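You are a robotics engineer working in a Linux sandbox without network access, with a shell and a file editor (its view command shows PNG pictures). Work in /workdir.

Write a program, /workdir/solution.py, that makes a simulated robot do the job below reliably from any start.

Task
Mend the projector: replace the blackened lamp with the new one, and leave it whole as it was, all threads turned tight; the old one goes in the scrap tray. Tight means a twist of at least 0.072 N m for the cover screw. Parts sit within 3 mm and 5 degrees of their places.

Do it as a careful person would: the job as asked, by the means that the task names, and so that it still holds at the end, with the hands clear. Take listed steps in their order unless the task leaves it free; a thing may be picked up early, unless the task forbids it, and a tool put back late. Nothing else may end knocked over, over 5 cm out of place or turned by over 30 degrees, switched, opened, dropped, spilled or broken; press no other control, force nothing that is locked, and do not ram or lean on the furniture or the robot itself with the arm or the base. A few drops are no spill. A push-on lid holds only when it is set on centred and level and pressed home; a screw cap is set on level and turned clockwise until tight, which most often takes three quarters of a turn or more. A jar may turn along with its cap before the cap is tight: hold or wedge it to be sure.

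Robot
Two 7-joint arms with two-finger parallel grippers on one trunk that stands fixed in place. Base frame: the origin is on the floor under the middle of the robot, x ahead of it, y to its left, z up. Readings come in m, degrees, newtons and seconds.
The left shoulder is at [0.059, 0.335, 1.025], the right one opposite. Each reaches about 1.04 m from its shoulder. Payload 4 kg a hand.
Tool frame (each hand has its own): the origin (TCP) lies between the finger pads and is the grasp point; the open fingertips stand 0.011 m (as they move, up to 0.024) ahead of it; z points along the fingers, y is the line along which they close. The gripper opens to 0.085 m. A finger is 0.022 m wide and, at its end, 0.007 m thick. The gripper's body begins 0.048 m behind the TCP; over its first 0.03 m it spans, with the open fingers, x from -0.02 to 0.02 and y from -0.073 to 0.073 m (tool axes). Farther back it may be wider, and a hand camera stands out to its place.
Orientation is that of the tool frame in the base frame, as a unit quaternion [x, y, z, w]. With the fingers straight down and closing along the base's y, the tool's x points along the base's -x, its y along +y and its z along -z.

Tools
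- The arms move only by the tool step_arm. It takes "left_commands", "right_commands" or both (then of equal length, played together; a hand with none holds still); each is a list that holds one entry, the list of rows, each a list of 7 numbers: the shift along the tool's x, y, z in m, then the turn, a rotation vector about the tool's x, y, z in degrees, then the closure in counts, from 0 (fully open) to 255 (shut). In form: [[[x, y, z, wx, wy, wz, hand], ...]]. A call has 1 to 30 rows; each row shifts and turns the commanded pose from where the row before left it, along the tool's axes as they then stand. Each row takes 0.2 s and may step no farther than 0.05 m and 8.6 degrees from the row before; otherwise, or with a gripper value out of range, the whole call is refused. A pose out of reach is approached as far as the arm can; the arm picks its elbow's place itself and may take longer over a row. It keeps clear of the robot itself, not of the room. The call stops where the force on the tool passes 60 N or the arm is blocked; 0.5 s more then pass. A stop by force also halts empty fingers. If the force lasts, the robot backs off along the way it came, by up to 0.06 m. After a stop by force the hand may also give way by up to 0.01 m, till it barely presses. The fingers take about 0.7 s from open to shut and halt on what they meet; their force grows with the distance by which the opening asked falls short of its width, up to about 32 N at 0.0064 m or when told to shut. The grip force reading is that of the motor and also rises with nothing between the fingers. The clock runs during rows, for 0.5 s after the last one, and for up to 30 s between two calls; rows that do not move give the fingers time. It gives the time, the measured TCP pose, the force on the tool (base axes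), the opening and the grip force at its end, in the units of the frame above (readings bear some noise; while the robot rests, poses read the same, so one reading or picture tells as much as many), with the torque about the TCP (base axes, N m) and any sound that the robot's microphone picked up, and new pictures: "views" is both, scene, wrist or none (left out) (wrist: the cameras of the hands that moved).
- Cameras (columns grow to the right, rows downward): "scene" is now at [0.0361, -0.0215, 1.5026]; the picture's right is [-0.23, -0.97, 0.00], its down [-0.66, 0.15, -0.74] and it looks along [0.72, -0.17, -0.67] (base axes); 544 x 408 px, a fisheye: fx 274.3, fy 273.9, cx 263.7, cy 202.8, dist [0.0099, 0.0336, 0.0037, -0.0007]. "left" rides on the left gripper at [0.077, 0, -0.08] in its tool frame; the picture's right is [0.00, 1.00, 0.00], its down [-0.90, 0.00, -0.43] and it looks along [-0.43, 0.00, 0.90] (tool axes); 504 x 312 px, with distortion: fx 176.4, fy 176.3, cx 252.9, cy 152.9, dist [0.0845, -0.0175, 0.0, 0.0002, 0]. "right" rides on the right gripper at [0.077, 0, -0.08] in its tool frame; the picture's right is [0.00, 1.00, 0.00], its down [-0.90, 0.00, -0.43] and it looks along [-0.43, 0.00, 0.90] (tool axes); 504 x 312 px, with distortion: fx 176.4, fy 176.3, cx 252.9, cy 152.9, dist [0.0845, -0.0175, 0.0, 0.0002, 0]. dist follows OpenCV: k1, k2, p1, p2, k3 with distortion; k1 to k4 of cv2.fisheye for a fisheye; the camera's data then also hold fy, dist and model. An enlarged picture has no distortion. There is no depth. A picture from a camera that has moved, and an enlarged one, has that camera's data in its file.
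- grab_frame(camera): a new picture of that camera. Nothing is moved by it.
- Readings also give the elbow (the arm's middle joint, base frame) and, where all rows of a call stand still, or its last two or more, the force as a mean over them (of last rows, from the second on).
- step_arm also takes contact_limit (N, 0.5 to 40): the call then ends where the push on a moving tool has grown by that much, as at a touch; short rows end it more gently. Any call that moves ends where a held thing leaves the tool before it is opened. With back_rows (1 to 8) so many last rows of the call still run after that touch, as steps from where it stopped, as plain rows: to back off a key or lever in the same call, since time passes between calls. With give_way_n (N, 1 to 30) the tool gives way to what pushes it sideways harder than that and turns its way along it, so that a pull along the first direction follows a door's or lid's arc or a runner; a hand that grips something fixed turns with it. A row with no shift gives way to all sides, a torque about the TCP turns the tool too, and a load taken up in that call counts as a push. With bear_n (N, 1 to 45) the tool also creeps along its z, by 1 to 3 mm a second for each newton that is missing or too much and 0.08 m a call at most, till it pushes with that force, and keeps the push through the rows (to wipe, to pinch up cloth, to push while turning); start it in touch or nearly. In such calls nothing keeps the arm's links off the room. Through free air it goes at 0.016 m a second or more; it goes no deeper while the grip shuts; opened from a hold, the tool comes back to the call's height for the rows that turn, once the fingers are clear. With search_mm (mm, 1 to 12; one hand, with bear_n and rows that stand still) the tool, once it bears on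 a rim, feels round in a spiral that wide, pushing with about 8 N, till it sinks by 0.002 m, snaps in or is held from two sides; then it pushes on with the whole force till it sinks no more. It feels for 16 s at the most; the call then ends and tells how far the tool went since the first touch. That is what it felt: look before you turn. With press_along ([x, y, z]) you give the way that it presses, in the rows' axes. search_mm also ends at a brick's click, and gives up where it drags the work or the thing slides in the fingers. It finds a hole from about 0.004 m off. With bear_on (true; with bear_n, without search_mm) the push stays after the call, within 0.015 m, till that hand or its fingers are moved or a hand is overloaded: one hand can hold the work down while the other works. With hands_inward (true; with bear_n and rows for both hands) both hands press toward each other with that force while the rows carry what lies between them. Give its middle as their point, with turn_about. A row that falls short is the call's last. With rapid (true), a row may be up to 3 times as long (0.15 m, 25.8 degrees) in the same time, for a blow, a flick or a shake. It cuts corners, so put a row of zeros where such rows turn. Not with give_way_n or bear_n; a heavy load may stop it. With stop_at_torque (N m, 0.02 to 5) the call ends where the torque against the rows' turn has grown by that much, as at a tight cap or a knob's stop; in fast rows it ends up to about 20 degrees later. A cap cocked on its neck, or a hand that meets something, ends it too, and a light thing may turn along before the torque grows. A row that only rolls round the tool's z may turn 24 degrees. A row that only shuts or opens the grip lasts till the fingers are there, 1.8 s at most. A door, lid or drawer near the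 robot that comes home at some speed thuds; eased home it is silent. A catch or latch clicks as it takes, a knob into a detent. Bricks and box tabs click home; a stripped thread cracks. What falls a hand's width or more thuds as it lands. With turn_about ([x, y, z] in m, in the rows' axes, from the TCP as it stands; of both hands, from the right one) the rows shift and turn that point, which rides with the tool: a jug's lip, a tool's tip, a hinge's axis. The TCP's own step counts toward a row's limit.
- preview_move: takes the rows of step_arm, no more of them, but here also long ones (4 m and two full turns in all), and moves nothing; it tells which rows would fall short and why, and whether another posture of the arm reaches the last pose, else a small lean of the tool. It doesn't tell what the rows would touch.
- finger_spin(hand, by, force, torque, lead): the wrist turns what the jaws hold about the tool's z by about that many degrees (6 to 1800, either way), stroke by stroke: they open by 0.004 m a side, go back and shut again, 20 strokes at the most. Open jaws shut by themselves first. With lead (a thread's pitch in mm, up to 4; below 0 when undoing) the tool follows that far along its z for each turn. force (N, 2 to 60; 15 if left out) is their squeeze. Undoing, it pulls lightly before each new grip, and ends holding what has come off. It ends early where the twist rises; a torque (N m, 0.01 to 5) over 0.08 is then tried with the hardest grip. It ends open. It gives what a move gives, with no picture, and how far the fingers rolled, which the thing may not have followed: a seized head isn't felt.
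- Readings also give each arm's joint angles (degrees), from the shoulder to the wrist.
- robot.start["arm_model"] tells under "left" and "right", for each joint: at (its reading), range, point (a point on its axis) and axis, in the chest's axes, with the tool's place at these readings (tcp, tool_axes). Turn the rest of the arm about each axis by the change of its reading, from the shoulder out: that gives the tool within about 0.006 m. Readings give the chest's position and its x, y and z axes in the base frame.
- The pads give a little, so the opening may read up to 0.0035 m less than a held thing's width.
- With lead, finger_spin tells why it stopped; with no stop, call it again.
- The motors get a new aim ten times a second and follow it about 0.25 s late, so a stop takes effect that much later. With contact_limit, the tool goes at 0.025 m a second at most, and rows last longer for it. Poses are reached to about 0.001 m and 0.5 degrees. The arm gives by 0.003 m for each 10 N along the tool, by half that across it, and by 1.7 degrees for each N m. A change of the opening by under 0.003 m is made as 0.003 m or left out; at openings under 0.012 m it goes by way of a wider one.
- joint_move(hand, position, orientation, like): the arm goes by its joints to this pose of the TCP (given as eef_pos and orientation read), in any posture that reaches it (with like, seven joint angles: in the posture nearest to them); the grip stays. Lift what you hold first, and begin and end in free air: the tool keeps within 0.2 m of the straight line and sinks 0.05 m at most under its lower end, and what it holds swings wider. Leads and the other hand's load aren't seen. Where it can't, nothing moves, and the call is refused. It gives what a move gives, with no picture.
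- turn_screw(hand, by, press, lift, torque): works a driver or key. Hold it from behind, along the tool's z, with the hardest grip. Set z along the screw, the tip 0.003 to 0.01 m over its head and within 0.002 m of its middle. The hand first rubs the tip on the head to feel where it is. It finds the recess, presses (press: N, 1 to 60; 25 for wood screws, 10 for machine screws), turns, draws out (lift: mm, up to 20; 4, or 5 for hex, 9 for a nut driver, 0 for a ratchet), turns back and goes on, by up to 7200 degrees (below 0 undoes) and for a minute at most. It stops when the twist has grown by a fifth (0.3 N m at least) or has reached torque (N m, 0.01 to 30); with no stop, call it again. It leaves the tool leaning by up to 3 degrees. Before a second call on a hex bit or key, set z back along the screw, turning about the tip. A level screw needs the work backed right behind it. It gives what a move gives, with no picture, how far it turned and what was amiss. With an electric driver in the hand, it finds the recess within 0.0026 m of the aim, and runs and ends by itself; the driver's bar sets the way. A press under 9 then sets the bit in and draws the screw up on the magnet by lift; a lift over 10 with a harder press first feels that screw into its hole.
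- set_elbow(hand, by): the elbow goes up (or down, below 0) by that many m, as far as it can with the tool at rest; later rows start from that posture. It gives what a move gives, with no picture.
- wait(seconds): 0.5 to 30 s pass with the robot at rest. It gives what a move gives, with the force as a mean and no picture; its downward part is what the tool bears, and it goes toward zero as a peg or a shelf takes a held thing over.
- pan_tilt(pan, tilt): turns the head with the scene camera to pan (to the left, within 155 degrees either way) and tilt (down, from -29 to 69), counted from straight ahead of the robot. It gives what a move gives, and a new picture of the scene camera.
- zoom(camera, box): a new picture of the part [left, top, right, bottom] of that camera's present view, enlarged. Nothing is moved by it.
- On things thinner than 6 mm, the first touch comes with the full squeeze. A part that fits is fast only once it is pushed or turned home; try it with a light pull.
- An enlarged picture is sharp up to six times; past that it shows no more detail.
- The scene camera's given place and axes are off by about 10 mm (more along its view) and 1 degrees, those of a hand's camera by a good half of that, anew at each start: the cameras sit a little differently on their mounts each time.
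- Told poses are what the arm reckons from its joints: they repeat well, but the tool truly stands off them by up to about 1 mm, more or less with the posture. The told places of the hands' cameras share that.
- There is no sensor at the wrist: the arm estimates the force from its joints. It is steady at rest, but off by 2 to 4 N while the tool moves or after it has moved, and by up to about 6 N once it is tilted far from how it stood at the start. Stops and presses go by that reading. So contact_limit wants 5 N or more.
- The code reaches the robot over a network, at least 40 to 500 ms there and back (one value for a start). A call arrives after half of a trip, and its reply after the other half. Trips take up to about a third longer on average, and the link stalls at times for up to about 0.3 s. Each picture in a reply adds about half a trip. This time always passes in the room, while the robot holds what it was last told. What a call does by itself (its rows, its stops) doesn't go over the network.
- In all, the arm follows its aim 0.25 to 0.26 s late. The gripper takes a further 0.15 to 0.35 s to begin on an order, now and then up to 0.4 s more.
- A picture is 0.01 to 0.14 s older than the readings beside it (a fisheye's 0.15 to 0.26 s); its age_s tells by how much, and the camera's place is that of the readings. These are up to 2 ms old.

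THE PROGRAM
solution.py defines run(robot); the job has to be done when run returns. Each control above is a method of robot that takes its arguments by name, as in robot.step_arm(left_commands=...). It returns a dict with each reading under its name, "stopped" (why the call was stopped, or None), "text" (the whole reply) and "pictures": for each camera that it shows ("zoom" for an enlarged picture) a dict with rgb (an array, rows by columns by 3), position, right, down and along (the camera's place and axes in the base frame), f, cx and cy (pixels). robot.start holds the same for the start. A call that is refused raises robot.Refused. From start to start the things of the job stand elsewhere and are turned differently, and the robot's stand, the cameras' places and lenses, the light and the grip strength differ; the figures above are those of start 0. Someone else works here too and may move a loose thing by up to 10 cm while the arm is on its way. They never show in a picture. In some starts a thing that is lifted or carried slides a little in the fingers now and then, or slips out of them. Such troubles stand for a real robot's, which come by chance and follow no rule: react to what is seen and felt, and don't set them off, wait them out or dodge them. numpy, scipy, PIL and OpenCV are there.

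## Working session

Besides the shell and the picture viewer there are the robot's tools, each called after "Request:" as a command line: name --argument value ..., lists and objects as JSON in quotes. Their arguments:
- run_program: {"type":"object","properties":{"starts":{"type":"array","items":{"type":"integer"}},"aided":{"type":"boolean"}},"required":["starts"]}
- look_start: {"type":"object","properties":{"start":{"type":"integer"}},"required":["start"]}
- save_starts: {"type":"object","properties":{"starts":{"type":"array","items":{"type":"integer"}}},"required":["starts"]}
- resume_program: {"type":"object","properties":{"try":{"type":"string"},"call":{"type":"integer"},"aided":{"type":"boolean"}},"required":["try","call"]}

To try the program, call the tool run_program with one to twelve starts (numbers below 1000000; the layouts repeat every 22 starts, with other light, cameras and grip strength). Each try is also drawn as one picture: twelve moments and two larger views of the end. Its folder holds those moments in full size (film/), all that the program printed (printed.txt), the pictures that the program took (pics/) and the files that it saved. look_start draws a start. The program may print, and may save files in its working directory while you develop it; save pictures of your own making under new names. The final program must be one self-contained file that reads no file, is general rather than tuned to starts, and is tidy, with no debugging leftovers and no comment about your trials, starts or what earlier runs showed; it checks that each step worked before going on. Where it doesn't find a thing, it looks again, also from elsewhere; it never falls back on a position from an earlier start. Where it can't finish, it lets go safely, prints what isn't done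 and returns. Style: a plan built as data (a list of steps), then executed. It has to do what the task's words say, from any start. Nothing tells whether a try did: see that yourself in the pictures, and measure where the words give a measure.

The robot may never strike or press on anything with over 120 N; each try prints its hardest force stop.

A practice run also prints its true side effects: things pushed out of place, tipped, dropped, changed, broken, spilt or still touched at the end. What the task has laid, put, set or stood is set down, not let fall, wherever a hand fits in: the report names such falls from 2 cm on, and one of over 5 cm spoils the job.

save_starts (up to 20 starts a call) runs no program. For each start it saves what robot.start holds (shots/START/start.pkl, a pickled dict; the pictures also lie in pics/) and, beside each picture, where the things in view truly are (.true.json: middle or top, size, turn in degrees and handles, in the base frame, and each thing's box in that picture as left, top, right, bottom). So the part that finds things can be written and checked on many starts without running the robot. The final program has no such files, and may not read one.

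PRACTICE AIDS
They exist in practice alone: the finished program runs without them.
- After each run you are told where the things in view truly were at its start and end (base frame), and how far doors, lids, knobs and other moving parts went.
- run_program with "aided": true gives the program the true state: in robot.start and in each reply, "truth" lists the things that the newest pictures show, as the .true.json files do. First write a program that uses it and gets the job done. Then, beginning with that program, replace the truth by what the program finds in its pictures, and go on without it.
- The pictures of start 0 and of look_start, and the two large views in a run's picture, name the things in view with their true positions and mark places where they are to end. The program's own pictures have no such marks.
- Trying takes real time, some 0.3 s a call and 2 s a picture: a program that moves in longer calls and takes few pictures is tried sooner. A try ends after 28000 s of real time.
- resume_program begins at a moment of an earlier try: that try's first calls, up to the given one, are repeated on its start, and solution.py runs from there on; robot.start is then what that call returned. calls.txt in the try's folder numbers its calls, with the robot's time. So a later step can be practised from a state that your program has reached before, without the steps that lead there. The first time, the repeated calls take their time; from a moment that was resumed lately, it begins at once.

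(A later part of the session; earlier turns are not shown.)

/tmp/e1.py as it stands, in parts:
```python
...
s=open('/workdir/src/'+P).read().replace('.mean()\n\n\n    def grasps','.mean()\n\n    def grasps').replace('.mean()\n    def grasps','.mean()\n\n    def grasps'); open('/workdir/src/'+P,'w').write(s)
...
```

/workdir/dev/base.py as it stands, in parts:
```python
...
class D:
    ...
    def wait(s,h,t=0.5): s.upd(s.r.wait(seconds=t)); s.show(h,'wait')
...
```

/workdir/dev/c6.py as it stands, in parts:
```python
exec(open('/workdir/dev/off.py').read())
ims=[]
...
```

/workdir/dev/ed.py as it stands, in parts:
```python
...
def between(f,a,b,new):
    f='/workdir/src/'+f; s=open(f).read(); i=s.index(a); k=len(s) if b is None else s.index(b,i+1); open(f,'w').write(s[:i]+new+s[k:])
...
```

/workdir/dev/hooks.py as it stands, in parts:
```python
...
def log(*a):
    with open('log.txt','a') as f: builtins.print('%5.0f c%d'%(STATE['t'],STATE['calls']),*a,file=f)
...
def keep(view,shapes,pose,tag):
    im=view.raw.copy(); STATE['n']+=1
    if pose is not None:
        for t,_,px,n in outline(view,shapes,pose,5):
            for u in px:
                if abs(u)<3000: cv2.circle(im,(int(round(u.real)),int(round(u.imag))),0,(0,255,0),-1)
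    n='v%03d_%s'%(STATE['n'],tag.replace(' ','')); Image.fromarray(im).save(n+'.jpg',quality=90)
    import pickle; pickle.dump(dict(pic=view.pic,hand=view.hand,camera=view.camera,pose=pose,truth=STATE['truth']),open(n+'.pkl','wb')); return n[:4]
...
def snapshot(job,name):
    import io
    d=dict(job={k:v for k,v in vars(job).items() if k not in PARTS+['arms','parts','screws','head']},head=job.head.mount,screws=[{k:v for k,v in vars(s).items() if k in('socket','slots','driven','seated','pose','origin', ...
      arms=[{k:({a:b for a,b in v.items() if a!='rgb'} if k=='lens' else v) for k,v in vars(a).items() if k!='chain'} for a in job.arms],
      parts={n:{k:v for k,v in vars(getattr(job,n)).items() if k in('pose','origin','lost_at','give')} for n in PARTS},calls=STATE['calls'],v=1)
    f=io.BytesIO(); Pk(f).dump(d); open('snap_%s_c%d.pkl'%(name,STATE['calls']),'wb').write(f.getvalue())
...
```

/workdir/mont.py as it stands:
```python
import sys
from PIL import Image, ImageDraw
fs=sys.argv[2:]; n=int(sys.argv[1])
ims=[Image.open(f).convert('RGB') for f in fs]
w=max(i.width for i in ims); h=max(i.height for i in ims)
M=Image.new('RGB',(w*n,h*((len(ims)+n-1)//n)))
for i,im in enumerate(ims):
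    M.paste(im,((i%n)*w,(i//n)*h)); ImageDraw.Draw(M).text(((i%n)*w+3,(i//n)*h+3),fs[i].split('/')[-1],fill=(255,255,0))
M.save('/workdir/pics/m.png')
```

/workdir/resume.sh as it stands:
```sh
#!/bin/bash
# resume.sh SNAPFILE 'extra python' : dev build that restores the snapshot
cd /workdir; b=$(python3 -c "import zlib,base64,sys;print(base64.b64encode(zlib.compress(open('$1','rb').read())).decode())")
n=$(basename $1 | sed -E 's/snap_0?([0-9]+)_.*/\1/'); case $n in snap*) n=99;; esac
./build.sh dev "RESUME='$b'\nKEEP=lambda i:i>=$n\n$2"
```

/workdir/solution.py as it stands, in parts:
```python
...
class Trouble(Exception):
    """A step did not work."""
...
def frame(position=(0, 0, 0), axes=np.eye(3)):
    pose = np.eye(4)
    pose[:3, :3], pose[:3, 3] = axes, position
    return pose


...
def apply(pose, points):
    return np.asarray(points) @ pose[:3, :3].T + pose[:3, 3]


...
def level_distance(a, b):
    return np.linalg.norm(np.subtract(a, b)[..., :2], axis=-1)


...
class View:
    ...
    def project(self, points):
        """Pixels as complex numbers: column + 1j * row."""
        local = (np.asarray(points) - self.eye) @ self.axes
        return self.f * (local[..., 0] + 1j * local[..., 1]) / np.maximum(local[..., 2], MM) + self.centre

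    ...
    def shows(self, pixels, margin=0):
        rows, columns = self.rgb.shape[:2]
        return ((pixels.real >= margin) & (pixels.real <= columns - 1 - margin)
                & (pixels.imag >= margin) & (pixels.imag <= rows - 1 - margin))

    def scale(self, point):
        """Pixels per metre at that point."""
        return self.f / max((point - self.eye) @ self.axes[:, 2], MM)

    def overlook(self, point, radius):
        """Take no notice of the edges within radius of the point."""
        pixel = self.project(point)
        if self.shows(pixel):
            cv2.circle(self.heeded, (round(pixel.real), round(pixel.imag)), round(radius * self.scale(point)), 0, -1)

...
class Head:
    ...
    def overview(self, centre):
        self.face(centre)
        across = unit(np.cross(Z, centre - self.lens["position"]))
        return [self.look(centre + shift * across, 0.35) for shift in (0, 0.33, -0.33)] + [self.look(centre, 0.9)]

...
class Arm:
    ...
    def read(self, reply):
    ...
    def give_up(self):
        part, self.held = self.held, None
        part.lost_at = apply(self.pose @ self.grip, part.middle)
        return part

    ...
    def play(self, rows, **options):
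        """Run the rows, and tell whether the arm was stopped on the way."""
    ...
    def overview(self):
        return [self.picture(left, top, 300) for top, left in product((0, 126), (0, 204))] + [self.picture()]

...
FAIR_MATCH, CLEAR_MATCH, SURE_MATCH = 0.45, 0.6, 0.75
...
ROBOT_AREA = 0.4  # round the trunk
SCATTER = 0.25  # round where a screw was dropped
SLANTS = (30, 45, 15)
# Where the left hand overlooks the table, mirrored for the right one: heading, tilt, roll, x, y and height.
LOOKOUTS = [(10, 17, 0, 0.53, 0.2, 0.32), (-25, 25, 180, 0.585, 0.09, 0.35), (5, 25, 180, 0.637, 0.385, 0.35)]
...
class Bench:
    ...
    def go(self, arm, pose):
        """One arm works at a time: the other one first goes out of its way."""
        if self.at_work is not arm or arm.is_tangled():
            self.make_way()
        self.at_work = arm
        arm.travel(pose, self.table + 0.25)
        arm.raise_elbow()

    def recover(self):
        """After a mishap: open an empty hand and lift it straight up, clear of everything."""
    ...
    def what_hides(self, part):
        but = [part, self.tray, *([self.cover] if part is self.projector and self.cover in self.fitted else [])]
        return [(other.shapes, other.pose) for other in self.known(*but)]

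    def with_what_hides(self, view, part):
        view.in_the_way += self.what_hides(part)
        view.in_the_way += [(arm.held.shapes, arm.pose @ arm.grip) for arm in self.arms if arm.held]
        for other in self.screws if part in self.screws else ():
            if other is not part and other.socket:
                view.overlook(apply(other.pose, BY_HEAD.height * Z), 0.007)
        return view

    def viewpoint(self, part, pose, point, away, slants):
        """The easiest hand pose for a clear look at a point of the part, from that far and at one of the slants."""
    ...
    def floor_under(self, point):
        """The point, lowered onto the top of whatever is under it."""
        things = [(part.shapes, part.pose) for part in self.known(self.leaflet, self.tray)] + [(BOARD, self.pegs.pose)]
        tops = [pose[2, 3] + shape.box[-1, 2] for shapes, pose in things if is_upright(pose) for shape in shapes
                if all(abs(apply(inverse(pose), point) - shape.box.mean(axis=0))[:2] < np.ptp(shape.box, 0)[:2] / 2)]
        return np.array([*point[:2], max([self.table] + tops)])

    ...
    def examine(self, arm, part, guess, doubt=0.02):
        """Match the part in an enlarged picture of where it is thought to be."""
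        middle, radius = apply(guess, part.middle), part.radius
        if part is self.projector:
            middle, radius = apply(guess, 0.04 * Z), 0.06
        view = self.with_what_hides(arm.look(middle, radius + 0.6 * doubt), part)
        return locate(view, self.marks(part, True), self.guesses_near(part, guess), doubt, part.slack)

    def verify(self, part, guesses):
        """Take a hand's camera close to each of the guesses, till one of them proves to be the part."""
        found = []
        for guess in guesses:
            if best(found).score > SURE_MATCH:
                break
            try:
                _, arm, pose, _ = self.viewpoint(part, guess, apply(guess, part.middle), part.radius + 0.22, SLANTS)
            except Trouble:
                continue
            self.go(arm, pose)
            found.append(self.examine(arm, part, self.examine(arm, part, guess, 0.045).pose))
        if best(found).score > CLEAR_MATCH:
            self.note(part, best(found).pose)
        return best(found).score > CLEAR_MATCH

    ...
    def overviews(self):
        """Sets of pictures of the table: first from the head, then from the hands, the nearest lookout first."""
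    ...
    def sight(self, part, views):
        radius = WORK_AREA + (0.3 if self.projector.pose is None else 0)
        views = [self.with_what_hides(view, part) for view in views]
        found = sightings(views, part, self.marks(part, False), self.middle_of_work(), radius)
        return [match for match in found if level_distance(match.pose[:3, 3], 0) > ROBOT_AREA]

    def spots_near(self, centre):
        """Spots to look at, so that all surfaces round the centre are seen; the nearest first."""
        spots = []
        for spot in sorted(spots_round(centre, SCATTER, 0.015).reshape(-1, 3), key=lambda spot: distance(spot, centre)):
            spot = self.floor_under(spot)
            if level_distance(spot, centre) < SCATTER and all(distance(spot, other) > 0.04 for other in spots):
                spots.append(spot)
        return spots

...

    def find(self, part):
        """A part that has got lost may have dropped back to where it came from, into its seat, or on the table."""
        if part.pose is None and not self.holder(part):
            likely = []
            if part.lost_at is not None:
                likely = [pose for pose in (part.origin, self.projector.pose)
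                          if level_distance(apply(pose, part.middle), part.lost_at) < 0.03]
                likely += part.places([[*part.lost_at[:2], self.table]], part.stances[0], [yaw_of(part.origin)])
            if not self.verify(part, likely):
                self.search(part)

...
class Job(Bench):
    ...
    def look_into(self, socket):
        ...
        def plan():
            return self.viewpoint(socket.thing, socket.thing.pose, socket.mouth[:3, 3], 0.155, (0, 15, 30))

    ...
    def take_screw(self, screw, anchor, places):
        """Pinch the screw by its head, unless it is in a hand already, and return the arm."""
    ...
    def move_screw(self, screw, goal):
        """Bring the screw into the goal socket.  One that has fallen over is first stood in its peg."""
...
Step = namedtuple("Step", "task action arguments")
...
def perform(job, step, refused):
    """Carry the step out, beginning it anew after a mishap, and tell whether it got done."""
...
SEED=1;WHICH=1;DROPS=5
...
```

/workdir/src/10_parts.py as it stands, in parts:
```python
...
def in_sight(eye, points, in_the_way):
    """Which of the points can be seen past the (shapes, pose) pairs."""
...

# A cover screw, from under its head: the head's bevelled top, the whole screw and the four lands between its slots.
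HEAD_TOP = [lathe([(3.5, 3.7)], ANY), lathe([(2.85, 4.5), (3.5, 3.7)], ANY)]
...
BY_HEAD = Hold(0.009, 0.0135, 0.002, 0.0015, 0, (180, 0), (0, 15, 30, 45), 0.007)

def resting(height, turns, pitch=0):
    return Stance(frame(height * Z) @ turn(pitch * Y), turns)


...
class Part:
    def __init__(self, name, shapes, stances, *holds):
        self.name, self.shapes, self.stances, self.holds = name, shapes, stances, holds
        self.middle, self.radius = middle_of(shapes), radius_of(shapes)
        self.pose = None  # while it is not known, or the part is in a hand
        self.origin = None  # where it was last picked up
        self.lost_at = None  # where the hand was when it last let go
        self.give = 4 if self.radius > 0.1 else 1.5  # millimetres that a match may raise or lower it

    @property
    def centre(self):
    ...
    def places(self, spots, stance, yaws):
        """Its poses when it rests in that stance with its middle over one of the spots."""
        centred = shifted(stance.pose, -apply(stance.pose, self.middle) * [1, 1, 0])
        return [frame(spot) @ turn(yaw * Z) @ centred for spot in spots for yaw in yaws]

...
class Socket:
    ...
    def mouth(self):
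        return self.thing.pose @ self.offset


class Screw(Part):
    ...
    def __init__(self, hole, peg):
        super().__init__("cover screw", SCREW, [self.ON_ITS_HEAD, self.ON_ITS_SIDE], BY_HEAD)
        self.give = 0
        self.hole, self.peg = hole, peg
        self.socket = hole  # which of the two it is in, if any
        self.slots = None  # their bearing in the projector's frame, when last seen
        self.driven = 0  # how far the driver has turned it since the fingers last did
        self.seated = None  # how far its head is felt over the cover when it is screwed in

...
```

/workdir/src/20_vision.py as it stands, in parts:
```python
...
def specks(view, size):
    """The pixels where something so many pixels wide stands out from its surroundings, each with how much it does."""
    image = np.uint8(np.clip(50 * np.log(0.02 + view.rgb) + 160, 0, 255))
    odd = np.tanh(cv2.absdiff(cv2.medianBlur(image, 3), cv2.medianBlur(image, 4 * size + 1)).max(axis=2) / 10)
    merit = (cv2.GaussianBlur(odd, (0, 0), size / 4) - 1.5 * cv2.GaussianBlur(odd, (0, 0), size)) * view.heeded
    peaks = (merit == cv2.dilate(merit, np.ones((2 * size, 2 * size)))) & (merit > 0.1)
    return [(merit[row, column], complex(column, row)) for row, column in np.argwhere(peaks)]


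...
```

View /workdir/pics/m.png

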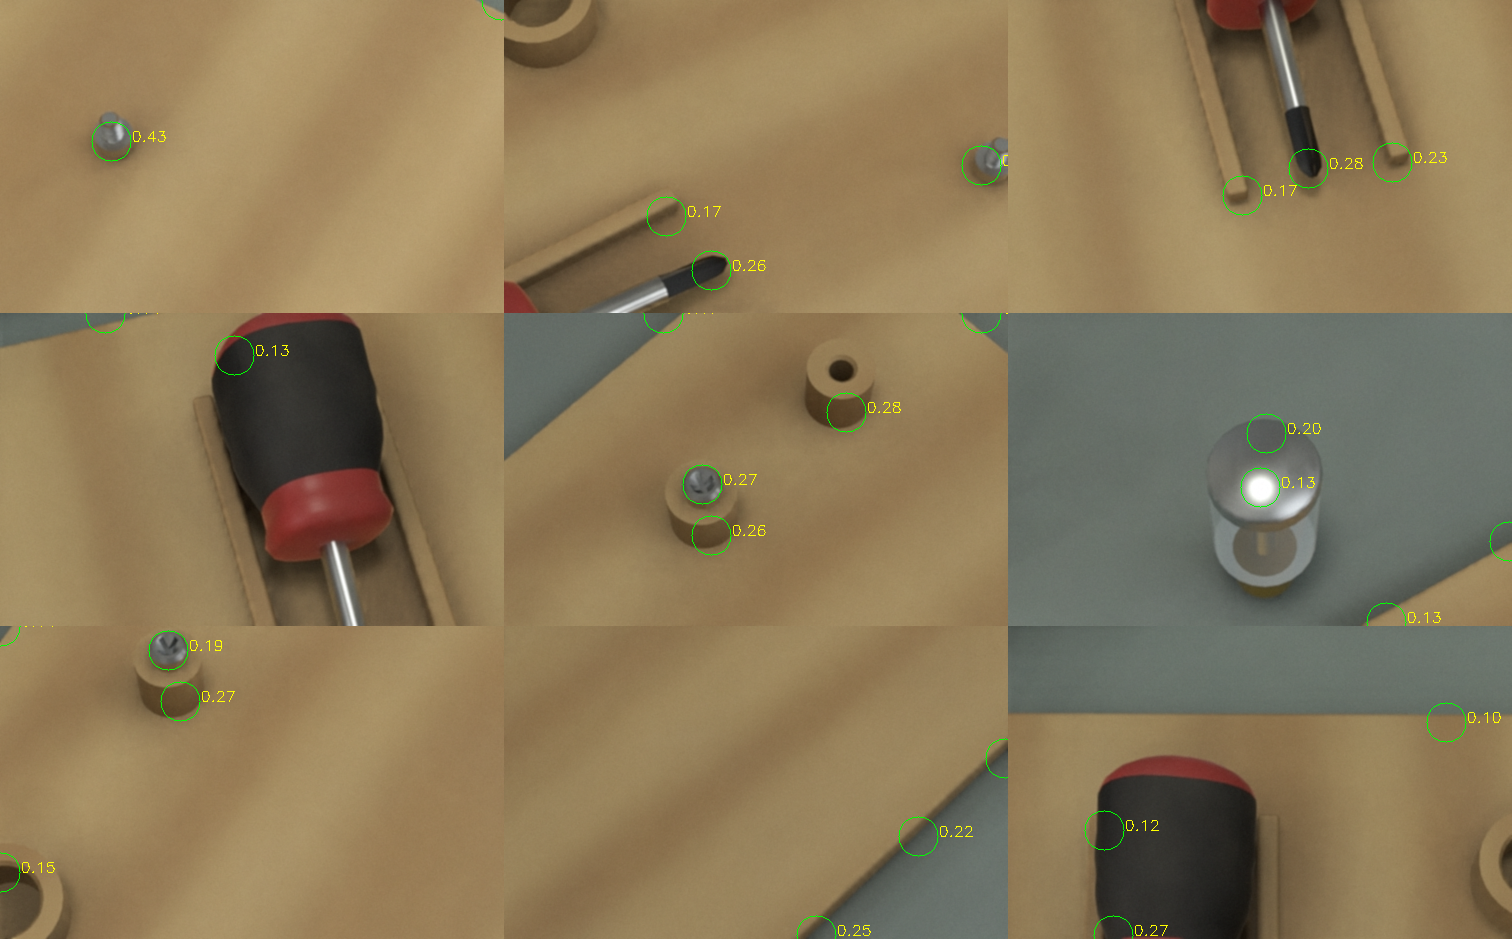

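```bash
cd /workdir; cat > /tmp/e5.py <<'EOF'
import sys; sys.path.insert(0,'/workdir/dev'); from ed import *
sub(V,'''(cv2.GaussianBlur(odd, (0, 0), size / 4) - 1.5 * cv2.GaussianBlur(odd, (0, 0), size)) * view.heeded''','''cv2.GaussianBlur(odd, (0, 0), size / 4) - 1.5 * cv2.GaussianBlur(odd, (0, 0), size)''')
sub(V,'''    return [(merit[row, column], complex(column, row)) for row, column in np.argwhere(peaks)]''','''    pixels = np.argwhere(peaks) @ [1j, 1]
    return list(zip(merit[peaks] * view.shows(pixels, size), pixels))''')
between(B,'    def spots_near(self, centre):','    def find(self, part):','''    def floor_along(self, view, pixel):
        """Where the line of sight through the pixel comes down, or None if that is hidden or far off."""
        ray = view.ray(pixel)
        for height in self.table + np.arange(0.15, 0, -0.004) if ray[2] < -0.4 else ():
            point = view.eye + ray * (height - view.eye[2]) / ray[2]
            floor = self.floor_under(point)
            if height < floor[2] + 0.006:
                return floor if in_sight(view.eye, floor[None], view.in_the_way)[0] else None
        return None

    def specks_near(self, screw):
        """From afar a screw is a mere speck.  Gives lists of its likely poses, looking ever farther round."""
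        tried = [other.centre for other in self.screws if other.socket]
        for shift in SCATTER:
            spot, found = self.floor_under(screw.lost_at + shift), []
            try:
                _, arm, pose, _ = self.viewpoint(screw, frame(spot), spot, 0.24, (15, 0, 30))
            except Trouble:
                continue
            self.go(arm, pose)
            for view in arm.overview()[:-1]:
                for merit, pixel in specks(view, round(BY_HEAD.width * view.scale(spot))):
                    point = self.floor_along(view, pixel)
                    if merit and point is not None:
                        found.append((merit - 0.5 * level_distance(point, spot), point))
            fresh = len(tried)
            for _, point in sorted(found, key=lambda pair: -pair[0]):
                if len(tried) < fresh + 8 and all(level_distance(point, other) > 0.01 for other in tried):
                    tried.append(point)
            yield screw.places(tried[fresh:], screw.ON_ITS_SIDE, [0])

    def search(self, part):
        rounds = self.specks_near(part) if part in self.screws else (
            [match.pose for match in self.sight(part, views)[:3] if match.score > FAIR_MATCH]
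            for views in self.overviews())
        if not any(self.verify(part, guesses) for guesses in rounds):
            raise Trouble(f"found no {part.name}")

''')
sub(B,'SCATTER = 0.25  # round where a screw was dropped\nSLANTS = (30, 45, 15)\n','SCATTER = [0 * X, 0.15 * Y, -0.15 * Y, -0.15 * X, 0.15 * X, 0.3 * Y, -0.3 * Y]  # from where a screw was dropped\n')
sub(B,'''self.viewpoint(part, guess, apply(guess, part.middle), part.radius + 0.22, SLANTS)''','''self.viewpoint(part, guess, apply(guess, part.middle), *part.outlook)''')
sub(B,'''        view.in_the_way += self.what_hides(part)
        view.in_the_way += [(arm.held.shapes, arm.pose @ arm.grip) for arm in self.arms if arm.held]
        for other in self.screws if part in self.screws else ():
            if other is not part and other.socket:
                view.overlook(apply(other.pose, BY_HEAD.height * Z), 0.007)
        return view''','''        """Tell the view what is in its way; a screw is only believed if all of it shows, and it is not the other."""
        if part in self.screws:
            for other in self.screws:
                if other.socket:
                    view.overlook(apply(other.pose, BY_HEAD.height * Z), 0.007)
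        else:
            view.in_the_way += self.what_hides(part)
            view.in_the_way += [(arm.held.shapes, arm.pose @ arm.grip) for arm in self.arms if arm.held]
        return view''')
sub(P,'''        self.give = 4 if self.radius > 0.1 else 1.5  # millimetres that a match may raise or lower it
''','''        self.give = 4 if self.radius > 0.1 else 1.5  # millimetres that a match may raise or lower it
        self.outlook = self.radius + 0.22, (30, 45, 15)  # from how far it is best looked at, and at what slants
''')
sub(P,'''        self.give = 0
        self.hole, self.peg''','''        self.give, self.outlook = 0, FROM_ABOVE
        self.hole, self.peg''')
sub(P,'''

def resting(height, turns, pitch=0):''','''FROM_ABOVE = 0.155, (0, 15, 30)


def resting(height, turns, pitch=0):''')
sub(J,'''socket.mouth[:3, 3], 0.155, (0, 15, 30))''','''socket.mouth[:3, 3], *FROM_ABOVE)''')
sub(B,'''self.examine(arm, part, guess, 0.045).pose))''','''self.examine(arm, part, guess, min(0.045, 2 * part.radius)).pose))''')
EOF
python3 /tmp/e5.py; sed -n '/^BY_HEAD/,/^def resting/p' src/10_parts.py
cat >> dev/hooks.py <<'EOF'
_sp=specks
def specks(view,size):
    r=_sp(view,size); raw=view.raw; view.raw=raw.copy()
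    for m,p in r:
        if m: cv2.circle(view.raw,(int(p.real),int(p.imag)),size+3,(0,255,0)); cv2.putText(view.raw,'%.2f'%m,(int(p.real)+size+3,int(p.imag)),0,.4,(255,255,0))
    tr=[view.project(t['centre']) for t in STATE['truth'].get('cover screw',[]) if t['tilt']>10]
    log('  specks',keep(view,[],None,'specks'),size,[round(m,2) for m,p in sorted(r,key=lambda x:-x[0])[:5]],'true',[[round(m,2) for m,p in r if abs(p-t)<size] for t in tr if view.shows(t)]); return r
EOF
cat > dev/x12.py <<'EOF'
def EXPERIMENT(job):
    rng=np.random.default_rng(SEED); s=job.screws[WHICH]
    def back():
        def act(job):
            try: job.move_screw(s,s.peg)
            except Trouble as e: log('TROUBLE',e,[f.name for f in traceback.extract_tb(e.__traceback__) if f.name!='g'][1:]); snapshot(job,'trouble'); raise
        return perform(job,Step('back',act,()),job.arms[0].robot.Refused)
    job.recover(); snapshot(job,'dropped')
    if not back(): return
    for k in range(DROPS):
        log('DROP',k); snapshot(job,'drop')
        try:
            arm=job.take_screw(s,job.projector,s.hole.places); u=rng.uniform(0,1.)
            p=(1-u)*s.peg.mouth[:3,3]+u*s.hole.mouth[:3,3]; p[2]=job.table+.25
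            job.go(arm,frame(p,arm.pose[:3,:3]))
            arm.give_up(); arm.closure=180; arm.play([[*(arm.pose[:3,:3].T@[0,.03,0]).round(4).tolist(),0,0,0,180]]*(1+k%3)); arm.read(arm.robot.wait(seconds=2))
        except Trouble as e: log('TROUBLE',e)
        log('DROPPED at',s.lost_at); job.recover(); snapshot(job,'dropped')
        if not back(): log('FAILED'); return
        log('RECOVERED')
EOF
./resume.sh runs/053_start19/snap_trouble_c335.pkl 'SEED=1;WHICH=1;DROPS=4;ATTEMPTS=2'; cat dev/x12.py >> solution.py; python3 -m py_compile solution.py
```

```text
BY_HEAD = Hold(0.009, 0.0135, 0.002, 0.0015, 0, (180, 0), (0, 15, 30, 45), 0.007)
FROM_ABOVE = 0.155, (0, 15, 30)


def resting(height, turns, pitch=0):
2183 solution.py
```

Request:
resume_program --try "053_start19" --call 335 --aided true

```text
start 19: the program ran to its end; ended at 1660 s after 611 calls; force stops 1, the hardest at 85 N; side effects: none; picture: runs/056_start19/film.png
truly, at the start (base frame, m): projector middle [0.599, 0.03, 0.81], turned -111.0 degrees; lamp middle [0.824, -0.186, 0.768], turned 0.0 degrees; lamp cover middle [0.577, -0.026, 0.843], turned -111.0 degrees; scrap tray top [0.712, 0.265, 0.744], turned -92.0 degrees
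truly, at the end (base frame, m): projector middle [0.587, 0.029, 0.81], turned -106.0 degrees; lamp middle [0.824, -0.186, 0.768], turned 0.0 degrees; lamp cover middle [0.57, -0.028, 0.843], turned -107.0 degrees; scrap tray top [0.712, 0.265, 0.744], turned -92.0 degrees; projector board middle [0.667, -0.255, 0.75], turned -90.0 degrees; stubby screwdriver middle [0.671, -0.194, 0.764], turned -91.0 degrees; scrap tray middle [0.712, 0.265, 0.752], turned -92.0 degrees
The projector is mended.
Could not back: found no cover screw.
```

```bash
cd /workdir; grep -v "specks v" runs/056_start19/log.txt | sed -E 's/ stopped in row ([0-9]+) \((left|right) hand\): the force on the tool.*/ TOUCH \1/; s/  +/ /g' | cut -c1-200 | head -120
```

```text
 695 c336 The projector is mended.
 718 c351 examine right cover screw v005 score 0.39 [ 0.7109 -0.3471 0.7513] d 0.16 tilt 180 axis 0 true [([-2.1, 1.9, 1.0], 69.0, 68)]
 718 c352 examine right cover screw v006 score 0.35 [ 0.7107 -0.3472 0.7513] d 0.16 tilt 180 axis 0 true [([-2.3, 1.8, 1.0], 69.0, 68)]
 726 c356 examine right cover screw v007 score 0.42 [ 0.6707 -0.2362 0.752 ] d 0.15 tilt 68 axis -174 true [([-40.7, 113.0, -0.7], 69.0, 68)]
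 726 c357 examine right cover screw v008 score 0.44 [ 0.6706 -0.2362 0.752 ] d 0.15 tilt 68 axis -174 true [([-40.8, 113.0, -0.7], 69.0, 68)]
 734 c361 examine right cover screw v009 score 0.30 [ 0.7901 -0.3859 0.752 ] d 0.15 tilt 68 axis 18 true [([75.5, -37.4, -0.7], 69.0, 68)]
 734 c362 examine right cover screw v010 score 0.26 [ 0.7903 -0.3865 0.752 ] d 0.15 tilt 68 axis -98 true [([77.5, -35.9, -0.7], 69.0, 68)]
 740 c366 examine right cover screw v011 score 0.43 [ 0.7551 -0.3492 0.752 ] d 0.15 tilt 68 axis 2 true [([40.5, -0.2, -0.7], 69.0, 68)]
 740 c367 examine right cover screw v012 score 0.51 [ 0.7488 -0.3514 0.7625] d 0.14 tilt 37 axis 56 true [([35.2, -3.2, 9.1], 69.0, 68)]
 748 c371 examine right cover screw v013 score 0.32 [ 0.7915 -0.1239 0.752 ] d 0.15 tilt 68 axis -14 true [([76.9, 225.5, -0.7], 69.0, 68)]
 748 c372 examine right cover screw v014 score 0.33 [ 0.7909 -0.1253 0.752 ] d 0.15 tilt 68 axis -5 true [([76.3, 223.9, -0.7], 69.0, 68)]
 757 c376 examine right cover screw v015 score 0.23 [ 0.6626 -0.3865 0.752 ] d 0.15 tilt 68 axis -88 true [([-50.4, -35.9, -0.7], 69.0, 68)]
 757 c377 examine right cover screw v016 score 0.18 [ 0.645 -0.3847 0.752 ] d 0.16 tilt 68 axis -77 true [([-68.3, -34.1, -0.7], 69.0, 68)]
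 764 c381 examine right cover screw v017 score 0.20 [ 0.5317 -0.2745 0.752 ] d 0.15 tilt 68 axis -2 true [([-182.9, 74.6, -0.7], 69.0, 68)]
 764 c382 examine right cover screw v018 score 0.16 [ 0.5407 -0.2568 0.744 ] d 0.16 tilt 68 axis 166 true [([-170.7, 91.8, -8.7], 69.0, 68)]
 772 c386 examine right cover screw v019 score 0.38 [ 0.754 -0.2318 0.7633] d 0.16 tilt 180 axis 0 true [([41.0, 117.2, 13.0], 69.0, 68)]
 772 c387 examine right cover screw v020 score 0.38 [ 0.7545 -0.2326 0.7633] d 0.16 tilt 180 axis 0 true [([41.5, 116.4, 13.0], 69.0, 68)]
 791 c399 examine right cover screw v025 score 0.29 [0.9379 0.0116 0.744 ] d 0.16 tilt 68 axis 106 true [([225.3, 359.0, -8.7], 69.0, 68)]
 791 c400 examine right cover screw v026 score 0.30 [ 0.9404 -0.0002 0.744 ] d 0.16 tilt 68 axis 86 true [([227.3, 347.2, -8.7], 69.0, 68)]
 801 c404 examine right cover screw v027 score 0.28 [ 0.541 -0.3846 0.752 ] d 0.15 tilt 68 axis 160 true [([-170.5, -36.2, -0.7], 69.0, 68)]
 801 c405 examine right cover screw v028 score 0.25 [ 0.5406 -0.384 0.752 ] d 0.15 tilt 68 axis 171 true [([-170.8, -35.2, -0.7], 69.0, 68)]
 809 c409 examine right cover screw v029 score 0.29 [ 0.4847 -0.1313 0.744 ] d 0.15 tilt 68 axis -1 true [([-229.9, 217.7, -8.7], 69.0, 68)]
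 809 c410 examine right cover screw v030 score 0.32 [ 0.4627 -0.1372 0.744 ] d 0.16 tilt 68 axis 169 true [([-248.7, 211.5, -8.7], 69.0, 68)]
 821 c414 ELBOW [-5.1, 50.0, -41.7, 76.4, 26.9, 58.0, 38.3] [15.4, 42.9, -0.9, 77.4, -9.9, 54.9, 64.2] None
 821 c415 examine right cover screw v031 score 0.21 [ 0.6227 -0.0574 0.8062] d 0.16 tilt 68 axis -27 true [([-91.8, 292.3, 53.5], 69.0, 68)]
 821 c416 examine right cover screw v032 score 0.22 [ 0.6261 -0.0488 0.8062] d 0.16 tilt 68 axis -19 true [([-88.4, 300.7, 53.5], 69.0, 68)]
 830 c420 examine right cover screw v033 score 0.29 [ 0.9229 -0.0399 0.744 ] d 0.15 tilt 68 axis 2 true [([208.2, 309.1, -8.7], 69.0, 68)]
 830 c421 examine right cover screw v034 score 0.26 [ 0.912 -0.0557 0.744 ] d 0.15 tilt 68 axis 82 true [([198.7, 291.7, -8.7], 69.0, 68)]
 838 c425 examine right cover screw v035 score 0.35 [ 0.8787 -0.1068 0.744 ] d 0.15 tilt 68 axis -2 true [([164.1, 242.2, -8.7], 69.0, 68)]
 838 c426 examine right cover screw v036 score 0.35 [ 0.8938 -0.1281 0.744 ] d 0.16 tilt 68 axis -93 true [([180.9, 222.5, -8.7], 69.0, 68)]
 846 c430 examine right cover screw v037 score 0.26 [ 0.6403 -0.1253 0.744 ] d 0.16 tilt 68 axis 89 true [([-72.7, 222.1, -8.7], 69.0, 68)]
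 846 c431 examine right cover screw v038 score 0.24 [ 0.6406 -0.125 0.752 ] d 0.15 tilt 68 axis 90 true [([-72.4, 222.4, -0.7], 69.0, 68)]
 854 c435 examine right cover screw v039 score 0.36 [ 0.8776 -0.0723 0.744 ] d 0.16 tilt 68 axis 2 true [([162.9, 276.7, -8.7], 69.0, 68)]
 854 c436 examine right cover screw v040 score 0.34 [ 0.8776 -0.0798 0.744 ] d 0.16 tilt 68 axis 1 true [([162.9, 269.1, -8.7], 69.0, 68)]
 867 c440 ELBOW [25.6, 48.5, 42.8, 83.6, -14.2, 43.1, -48.8] [14.6, 44.1, 21.7, 83.0, 9.7, 42.7, -66.9] None
 877 c449 examine right cover screw v045 score 0.35 [ 0.6109 -0.6131 0.744 ] d 0.16 tilt 68 axis -38 true [([-103.3, -263.1, -8.7], 69.0, 68)]
 877 c450 examine right cover screw v046 score 0.34 [ 0.6009 -0.6255 0.744 ] d 0.16 tilt 68 axis -33 true [([-113.4, -275.6, -8.7], 69.0, 68)]
 885 c454 examine right cover screw v047 score 0.35 [ 0.7368 -0.6164 0.7433] d 0.16 tilt 180 axis 0 true [([23.8, -267.4, -7.0], 69.0, 68)]
 885 c455 examine right cover screw v048 score 0.36 [ 0.744 -0.6141 0.744 ] d 0.16 tilt 68 axis -166 true [([32.6, -264.7, -8.7], 69.0, 68)]
 894 c459 examine right cover screw v049 score 0.23 [ 0.717 -0.3846 0.744 ] d 0.15 tilt 68 axis -77 true [([3.6, -34.0, -8.7], 69.0, 68)]
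 894 c460 examine right cover screw v050 score 0.19 [ 0.6989 -0.3849 0.752 ] d 0.15 tilt 68 axis -89 true [([-14.1, -34.3, -0.7], 69.0, 68)]
 902 c464 examine right cover screw v051 score 0.36 [ 0.7223 -0.6128 0.744 ] d 0.16 tilt 68 axis 179 true [([10.9, -263.8, -8.7], 69.0, 68)]
 902 c465 examine right cover screw v052 score 0.34 [ 0.7278 -0.6158 0.7433] d 0.16 tilt 180 axis 0 true [([14.8, -266.8, -7.0], 69.0, 68)]
 910 c469 examine right cover screw v053 score 0.22 [ 0.6054 -0.3933 0.744 ] d 0.15 tilt 68 axis 88 true [([-107.7, -45.9, -8.7], 69.0, 68)]
 910 c470 examine right cover screw v054 score 0.18 [ 0.5968 -0.3842 0.744 ] d 0.16 tilt 68 axis -90 true [([-116.2, -33.6, -8.7], 69.0, 68)]
 918 c474 examine right cover screw v055 score 0.09 [ 0.6401 -0.2758 0.752 ] d 0.15 tilt 68 axis -165 true [([-71.3, 73.7, -0.7], 69.0, 68)]
 918 c475 examine right cover screw v056 score 0.09 [ 0.6246 -0.2639 0.752 ] d 0.15 tilt 68 axis 15 true [([-90.0, 84.7, -0.7], 69.0, 68)]
 927 c479 examine right cover screw v057 score 0.37 [ 0.5864 -0.6454 0.744 ] d 0.16 tilt 68 axis -36 true [([-127.9, -295.4, -8.7], 69.0, 68)]
 927 c480 examine right cover screw v058 score 0.40 [ 0.5863 -0.6454 0.744 ] d 0.16 tilt 68 axis -35 true [([-128.0, -295.5, -8.7], 69.0, 68)]
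 936 c484 examine right cover screw v059 score 0.21 [ 0.7848 -0.3959 0.744 ] d 0.15 tilt 68 axis 91 true [([71.8, -48.6, -8.7], 69.0, 68)]
 936 c485 examine right cover screw v060 score 0.34 [ 0.7908 -0.3869 0.744 ] d 0.16 tilt 68 axis -95 true [([77.9, -36.3, -8.7], 69.0, 68)]
 954 c497 examine right cover screw v065 score 0.25 [ 0.5407 -0.3447 0.744 ] d 0.15 tilt 68 axis 179 true [([-170.7, 4.2, -8.7], 69.0, 68)]
 954 c498 examine right cover screw v066 score 0.27 [ 0.5311 -0.3629 0.752 ] d 0.15 tilt 68 axis -1 true [([-183.5, -13.9, -0.7], 69.0, 68)]
 961 c502 examine right cover screw v067 score 0.25 [ 0.4872 -0.374 0.744 ] d 0.15 tilt 68 axis -1 true [([-227.4, -25.0, -8.7], 69.0, 68)]
 961 c503 examine right cover screw v068 score 0.24 [ 0.484 -0.3815 0.744 ] d 0.16 tilt 68 axis 180 true [([-227.4, -32.5, -8.7], 69.0, 68)]
 968 c507 examine right cover screw v069 score 0.28 [ 0.5315 -0.3377 0.744 ] d 0.15 tilt 68 axis 1 true [([-183.1, 11.3, -8.7], 69.0, 68)]
 968 c508 examine right cover screw v070 score 0.25 [ 0.5313 -0.3528 0.744 ] d 0.16 tilt 68 axis -0 true [([-183.3, -3.8, -8.7], 69.0, 68)]
 976 c512 examine right cover screw v071 score 0.22 [ 0.4846 -0.3051 0.7433] d 0.16 tilt 180 axis 0 true [([-228.4, 43.9, -7.0], 69.0, 68)]
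 976 c513 examine right cover screw v072 score 0.25 [ 0.4851 -0.305 0.7433] d 0.16 tilt 180 axis 0 true [([-227.9, 44.0, -7.0], 69.0, 68)]
 984 c517 examine right cover screw v073 score 0.39 [ 0.6699 -0.2362 0.752 ] d 0.15 tilt 68 axis -173 true [([-41.5, 113.0, -0.7], 69.0, 68)]
 984 c518 examine right cover screw v074 score 0.49 [ 0.6704 -0.2205 0.752 ] d 0.16 tilt 68 axis -180 true [([-40.9, 128.5, -0.7], 69.0, 68)]
 992 c522 examine right cover screw v075 score 0.25 [ 0.5316 -0.2864 0.744 ] d 0.15 tilt 68 axis -1 true [([-183.0, 62.6, -8.7], 69.0, 68)]
 992 c523 examine right cover screw v076 score 0.26 [ 0.5315 -0.2837 0.744 ] d 0.15 tilt 68 axis -1 true [([-183.1, 65.4, -8.7], 69.0, 68)]
 999 c527 examine right cover screw v077 score 0.23 [ 0.486 -0.261 0.744] d 0.15 tilt 68 axis 2 true [([-228.6, 87.9, -8.7], 69.0, 68)]
 999 c528 examine right cover screw v078 score 0.27 [ 0.4837 -0.2677 0.744 ] d 0.15 tilt 68 axis 86 true [([-229.5, 79.7, -8.7], 69.0, 68)]
 1006 c532 examine right cover screw v079 score 0.23 [ 0.5319 -0.3156 0.744 ] d 0.15 tilt 68 axis 0 true [([-182.7, 33.4, -8.7], 69.0, 68)]
 1006 c533 examine right cover screw v080 score 0.27 [ 0.5319 -0.2971 0.744 ] d 0.15 tilt 68 axis -0 true [([-182.7, 51.9, -8.7], 69.0, 68)]
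 1024 c545 examine right cover screw v085 score 0.35 [ 0.6903 -0.2349 0.752 ] d 0.15 tilt 68 axis -9 true [([-24.3, 114.3, -0.7], 69.0, 68)]
 1024 c546 examine right cover screw v086 score 0.40 [ 0.6667 -0.2366 0.752 ] d 0.16 tilt 68 axis -11 true [([-47.9, 112.7, -0.7], 69.0, 68)]
 1032 c550 examine right cover screw v087 score 0.44 [ 0.7487 -0.3512 0.7625] d 0.16 tilt 37 axis 62 true [([35.2, -3.1, 9.1], 69.0, 68)]
 1032 c551 examine right cover screw v088 score 0.43 [ 0.7483 -0.3507 0.7625] d 0.16 tilt 37 axis 47 true [([34.6, -2.5, 9.1], 69.0, 68)]
 1040 c555 examine right cover screw v089 score 0.29 [ 0.7519 -0.6152 0.744 ] d 0.16 tilt 68 axis 169 true [([40.5, -266.5, -8.7], 69.0, 68)]
 1040 c556 examine right cover screw v090 score 0.26 [ 0.7518 -0.6127 0.744 ] d 0.16 tilt 68 axis 173 true [([40.4, -263.9, -8.7], 69.0, 68)]
 1049 c560 examine right cover screw v091 score 0.27 [ 0.7544 -0.3053 0.752 ] d 0.15 tilt 68 axis -13 true [([1.8, 1.1, -7.7], -17.0, 0), ([39.8, 44.1, -0.7], 69.0, 68)]
 1049 c561 examine right cover screw v092 score 0.16 [ 0.7596 -0.2987 0.764 ] d 0.14 tilt 68 axis 90 true [([8.6, 5.7, 4.3], -17.0, 0), ([46.6, 48.7, 11.3], 69.0, 68)]
 1056 c565 examine right cover screw v093 score 0.17 [ 0.7913 -0.3223 0.744 ] d 0.15 tilt 68 axis -16 true [([76.7, 27.2, -8.7], 69.0, 68)]
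 1056 c566 examine right cover screw v094 score 0.15 [ 0.8067 -0.3171 0.752 ] d 0.15 tilt 68 axis -179 true [([95.3, 31.9, -0.7], 69.0, 68)]
 1065 c570 examine right cover screw v095 score 0.29 [ 0.9315 -0.1307 0.744 ] d 0.15 tilt 68 axis 103 true [([218.8, 216.7, -8.7], 69.0, 68)]
 1065 c571 examine right cover screw v096 score 0.39 [ 0.9425 -0.1101 0.744 ] d 0.16 tilt 68 axis 115 true [([230.2, 237.5, -8.7], 69.0, 68)]
 1083 c583 examine right cover screw v101 score 0.44 [ 0.5776 -0.0648 0.8868] d 0.15 tilt 180 axis 0 true [([-135.4, 284.2, 136.5], 69.0, 68)]
 1083 c584 examine right cover screw v102 score 0.44 [ 0.5778 -0.0647 0.8868] d 0.15 tilt 180 axis 0 true [([-135.2, 284.3, 136.5], 69.0, 68)]
 1089 c588 examine right cover screw v103 score 0.24 [0.6163 0.0095 0.8875] d 0.16 tilt 68 axis 70 true [([-97.3, 356.9, 134.8], 69.0, 68)]
 1089 c589 examine right cover screw v104 score 0.26 [0.6137 0.01 0.8875] d 0.16 tilt 68 axis -32 true [([-100.6, 359.8, 134.8], 69.0, 68)]
 1095 c593 examine right cover screw v105 score 0.32 [ 0.5772 -0.0661 0.8868] d 0.16 tilt 180 axis 0 true [([-135.8, 282.9, 136.5], 69.0, 68)]
 1095 c594 examine right cover screw v106 score 0.33 [ 0.5771 -0.0662 0.8868] d 0.16 tilt 180 axis 0 true [([-135.9, 282.8, 136.5], 69.0, 68)]
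 1103 c598 examine right cover screw v107 score 0.33 [ 0.6441 -0.0293 0.744 ] d 0.15 tilt 68 axis 158 true [([-67.4, 319.1, -8.7], 69.0, 68)]
 1103 c599 examine right cover screw v108 score 0.33 [ 0.6361 -0.05 0.744 ] d 0.15 tilt 68 axis 157 true [([-75.4, 298.3, -8.7], 69.0, 68)]
 1110 c603 examine right cover screw v109 score 0.35 [0.6556 0.0008 0.744 ] d 0.15 tilt 68 axis 157 true [([-55.9, 349.2, -8.7], 69.0, 68)]
 1110 c604 examine right cover screw v110 score 0.33 [ 0.6502 -0.0133 0.744 ] d 0.15 tilt 68 axis 160 true [([-61.3, 335.1, -8.7], 69.0, 68)]
 1120 c608 examine right cover screw v111 score 0.23 [ 0.931 -0.1274 0.744 ] d 0.15 tilt 68 axis 104 true [([218.4, 220.0, -8.7], 69.0, 68)]
 1120 c609 examine right cover screw v112 score 0.27 [ 0.9428 -0.1147 0.744 ] d 0.16 tilt 68 axis 105 true [([230.3, 232.7, -8.7], 69.0, 68)]
 1130 c613 examine right cover screw v113 score 0.34 [ 0.6393 -0.0413 0.744 ] d 0.16 tilt 68 axis 162 true [([-72.1, 307.2, -8.7], 69.0, 68)]
 1130 c614 examine right cover screw v114 score 0.34 [ 0.6402 -0.0394 0.744 ] d 0.16 tilt 68 axis 165 true [([-71.2, 309.1, -8.7], 69.0, 68)]
 1143 c618 left 8 {} [0.6931, 0.118, 0.8737] F [2.0, -3.3, 3.1] T -0.02 w 0.0857 g 0.7 j [4, 68, 6, 35, -44, 92, 110] TOUCH 7
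 1145 c619 left 7 {} [0.6962, 0.1196, 0.7568] F [1.7, -0.5, 1.4] T 0.03 w 0.0851 g 0.0 j [3, 74, 6, 44, -46, 78, 121] stops so far: 1, the hardest at 85 N
 1145 c620 examine left cover screw v115 score 0.26 [0.6717 0.0491 0.744 ] d 0.15 tilt 68 axis -15 true [([-42.9, 398.5, -8.7], 69.0, 68)]
 1145 c621 examine left cover screw v116 score 0.27 [0.6746 0.0635 0.744 ] d 0.15 tilt 68 axis -12 true [([-40.0, 412.8, -8.7], 69.0, 68)]
 1149 c622 left 8 {} [0.6957, 0.1196, 0.9897] F [2.5, -1.0, 0.3] T 0.06 w 0.0851 g 0.0 j [3, 61, 6, 30, -44, 98, 102] stops so far: 1, the hardest at 85 N
 1152 c623 left 12 {} [0.4886, 0.4061, 1.0467] F [0.1, -1.0, 0.3] T 0.13 w 0.0851 g 0.1 j [1, 18, 15, 85, -4, 77, 159] stops so far: 1, the hardest at 85 N
 1159 c624 right 29 {} [0.6833, -0.5309, 0.99] F [-1.4, -1.6, -0.1] T 0.1 w 0.0851 g 0.1 j [14, 43, 29, 70, 21, 56, -79] stops so far: 1, the hardest at 85 N
 1161 c625 right 6 {} [0.6823, -0.5312, 0.8388] F [-1.7, -3.9, -0.1] T 0.23 w 0.0851 g 0.0 j [15, 55, 30, 79, 22, 40, -90] stops so far: 1, the hardest at 85 N
 1167 c631 right 6 {} [0.6819, -0.531, 0.9905] F [-1.3, -1.7, 1.6] T 0.13 w 0.0851 g 0.1 j [14, 43, 29, 71, 21, 57, -79] stops so far: 1, the hardest at 85 N
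 1169 c632 right 6 {} [0.6895, -0.3808, 0.9896] F [-0.3, 0.8, 0.2] T 0.05 w 0.0851 g 0.0 j [6, 49, 18, 43, -3, 89, -84] stops so far: 1, the hardest at 85 N
 1171 c633 right 7 {} [0.6893, -0.3801, 0.8072] F [-0.3, 0.1, 1.7] T 0.05 w 0.0851 g 0.1 j [7, 57, 16, 62, -4, 62, -86] stops so far: 1, the hardest at 85 N
 1171 c634 examine right cover screw v121 score 0.05 [ 0.6894 -0.4347 0.744 ] d 0.15 tilt 68 axis 165 true [([-22.1, -86.2, -8.7], 69.0, 68)]
 1171 c635 examine right cover screw v122 score 0.07 [ 0.6953 -0.4508 0.744 ] d 0.15 tilt 68 axis -75 true [([-18.1, -100.3, -8.7], 69.0, 68)]
 1175 c636 right 7 {} [0.6894, -0.3789, 0.9896] F [-2.1, -1.8, 1.3] T 0.13 w 0.0851 g 0.1 j [6, 48, 17, 44, -3, 88, -84] stops so far: 1, the hardest at 85 N
 1177 c637 right 5 {} [0.5865, -0.4063, 0.9893] F [0.7, -0.4, 2.9] T 0.07 w 0.0851 g 0.1 j [6, 30, 15, 78, 2, 69, -69] stops so far: 1, the hardest at 85 N
 1179 c638 right 7 {} [0.5868, -0.407, 0.8074] F [2.0, -1.8, 0.1] T -0.01 w 0.0851 g 0.0 j [6, 44, 14, 91, 0, 43, -71] stops so far: 1, the hardest at 85 N
 1179 c639 examine right cover screw v123 score 0.03 [ 0.605 -0.4605 0.744 ] d 0.15 tilt 68 axis 165 true [([-106.4, -112.0, -8.7], 69.0, 68)]
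 1179 c640 examine right cover screw v124 score 0.05 [ 0.62 -0.4404 0.744 ] d 0.16 tilt 68 axis 150 true [([-91.6, -92.2, -8.7], 69.0, 68)]
 1183 c641 right 7 {} [0.5875, -0.4071, 0.9902] F [-1.0, -2.2, -0.5] T 0.01 w 0.0851 g 0.0 j [6, 31, 14, 77, 2, 70, -69] stops so far: 1, the hardest at 85 N
 1185 c642 right 7 {} [0.6806, -0.5329, 0.9892] F [-2.8, -1.8, 0.8] T 0.11 w 0.0851 g 0.0 j [7, 59, 31, 36, 13, 92, -94] stops so far: 1, the hardest at 85 N
 1188 c643 right 8 {} [0.6797, -0.5327, 0.7686] F [-3.1, -1.6, -1.6] T 0.34 w 0.0851 g 0.1 j [9, 73, 30, 49, 10, 71, -107] stops so far: 1, the hardest at 85 N
 1188 c644 examine right cover screw v125 score 0.35 [ 0.65 -0.6137 0.744 ] d 0.16 tilt 68 axis -180 true [([-61.3, -264.7, -8.7], 69.0, 68)]
 1188 c645 examine right cover screw v126 score 0.32 [ 0.648 -0.6141 0.744 ] d 0.16 tilt 68 axis -34 true [([-66.3, -264.2, -8.7], 69.0, 68)]
 1191 c646 right 8 {} [0.6798, -0.5336, 0.9904] F [-1.6, -1.9, -0.3] T 0.09 w 0.0851 g 0.0 j [8, 60, 32, 36, 12, 92, -94] stops so far: 1, the hardest at 85 N
 1193 c647 right 5 {} [0.7603, -0.5341, 0.9892] F [-2.5, -1.6, 0.0] T 0.25 w 0.0851 g 0.1 j [8, 54, 27, 46, 16, 68, -74] stops so far: 1, the hardest at 85 N
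 1196 c648 right 8 {} [0.7595, -0.5355, 0.7698] F [-2.4, -3.0, -0.8] T 0.23 w 0.0851 g 0.0 j [10, 69, 28, 58, 18, 46, -88] stops so far: 1, the hardest at 85 N
 1196 c649 examine right cover screw v127 score 0.26 [ 0.7788 -0.6058 0.744 ] d 0.15 tilt 68 axis -90 true [([65.8, -255.2, -8.7], 69.0, 68)]
```

```bash
cd /workdir; grep "specks v" runs/056_start19/log.txt | cut -c1-120 | head -30; python3 mont.py 3 runs/056_start19/v00[1-6]_*.jpg runs/056_start19/v11[56]_*.jpg runs/056_start19/v012*.jpg
```

```text
  708 c347   specks v001 12 [np.float64(0.37), np.float64(0.28), np.float64(0.22), np.float64(0.2), np.float64(0.17)] tr
  708 c347   specks v002 12 [np.float64(0.36), np.float64(0.27), np.float64(0.23), np.float64(0.2), np.float64(0.15)] tr
  708 c347   specks v003 12 [np.float64(0.31), np.float64(0.26), np.float64(0.24), np.float64(0.24), np.float64(0.22)] t
  708 c347   specks v004 12 [np.float64(0.32), np.float64(0.2), np.float64(0.19), np.float64(0.19), np.float64(0.18)] tr
  780 c395   specks v021 12 [np.float64(0.43), np.float64(0.28), np.float64(0.26), np.float64(0.23), np.float64(0.22)] t
  780 c395   specks v022 12 [np.float64(0.32), np.float64(0.3), np.float64(0.29), np.float64(0.24), np.float64(0.23)] tr
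  780 c395   specks v023 12 [np.float64(0.24), np.float64(0.23), np.float64(0.23), np.float64(0.2), np.float64(0.18)] tr
  780 c395   specks v024 12 [np.float64(0.31), np.float64(0.27), np.float64(0.21), np.float64(0.2), np.float64(0.19)] tr
  867 c445   specks v041 12 [np.float64(0.23), np.float64(0.17), np.float64(0.16), np.float64(0.15), np.float64(0.11)] t
  867 c445   specks v042 12 [np.float64(0.31), np.float64(0.22), np.float64(0.21), np.float64(0.2), np.float64(0.19)] tr
  867 c445   specks v043 12 [np.float64(0.26), np.float64(0.25), np.float64(0.25), np.float64(0.23), np.float64(0.21)] t
  867 c445   specks v044 12 [np.float64(0.26), np.float64(0.24), np.float64(0.23), np.float64(0.22), np.float64(0.22)] t
  944 c493   specks v061 12 [np.float64(0.33), np.float64(0.26), np.float64(0.24), np.float64(0.24), np.float64(0.24)] t
  944 c493   specks v062 12 [np.float64(0.26), np.float64(0.24), np.float64(0.2), np.float64(0.2), np.float64(0.19)] tru
  944 c493   specks v063 12 [np.float64(0.26), np.float64(0.24), np.float64(0.24), np.float64(0.23), np.float64(0.22)] t
  944 c493   specks v064 12 [np.float64(0.23), np.float64(0.22), np.float64(0.21), np.float64(0.2), np.float64(0.19)] tr
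 1014 c541   specks v081 12 [np.float64(0.2), np.float64(0.19), np.float64(0.17), np.float64(0.15), np.float64(0.11)] tr
 1014 c541   specks v082 12 [np.float64(0.22), np.float64(0.19), np.float64(0.15), np.float64(0.13), np.float64(0.12)] t
 1014 c541   specks v083 12 [np.float64(0.26), np.float64(0.23), np.float64(0.2), np.float64(0.2), np.float64(0.2)] true
 1014 c541   specks v084 12 [np.float64(0.26), np.float64(0.2), np.float64(0.18), np.float64(0.18), np.float64(0.18)] tr
 1074 c579   specks v097 12 [np.float64(0.39), np.float64(0.37), np.float64(0.28), np.float64(0.28), np.float64(0.27)] t
 1074 c579   specks v098 12 [np.float64(0.33), np.float64(0.25), np.float64(0.23), np.float64(0.21), np.float64(0.21)] t
 1074 c579   specks v099 12 [np.float64(0.4), np.float64(0.31), np.float64(0.3), np.float64(0.26), np.float64(0.26)] tru
 1074 c579   specks v100 12 [np.float64(0.33), np.float64(0.26), np.float64(0.25), np.float64(0.24), np.float64(0.21)] t
 1161 c630   specks v117 12 [np.float64(0.28), np.float64(0.27), np.float64(0.25), np.float64(0.23), np.float64(0.23)] t
 1161 c630   specks v118 12 [np.float64(0.29), np.float64(0.25), np.float64(0.23), np.float64(0.22), np.float64(0.22)] t
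 1161 c630   specks v119 12 [np.float64(0.39), np.float64(0.26), np.float64(0.25), np.float64(0.25), np.float64(0.23)] t
 1161 c630   specks v120 12 [np.float64(0.39), np.float64(0.37), np.float64(0.28), np.float64(0.26), np.float64(0.26)] t
 1206 c659   specks v129 12 [np.float64(0.37), np.float64(0.26), np.float64(0.22), np.float64(0.21), np.float64(0.18)] t
 1206 c659   specks v130 12 [np.float64(0.36), np.float64(0.24), np.float64(0.22), np.float64(0.22), np.float64(0.21)] t
```

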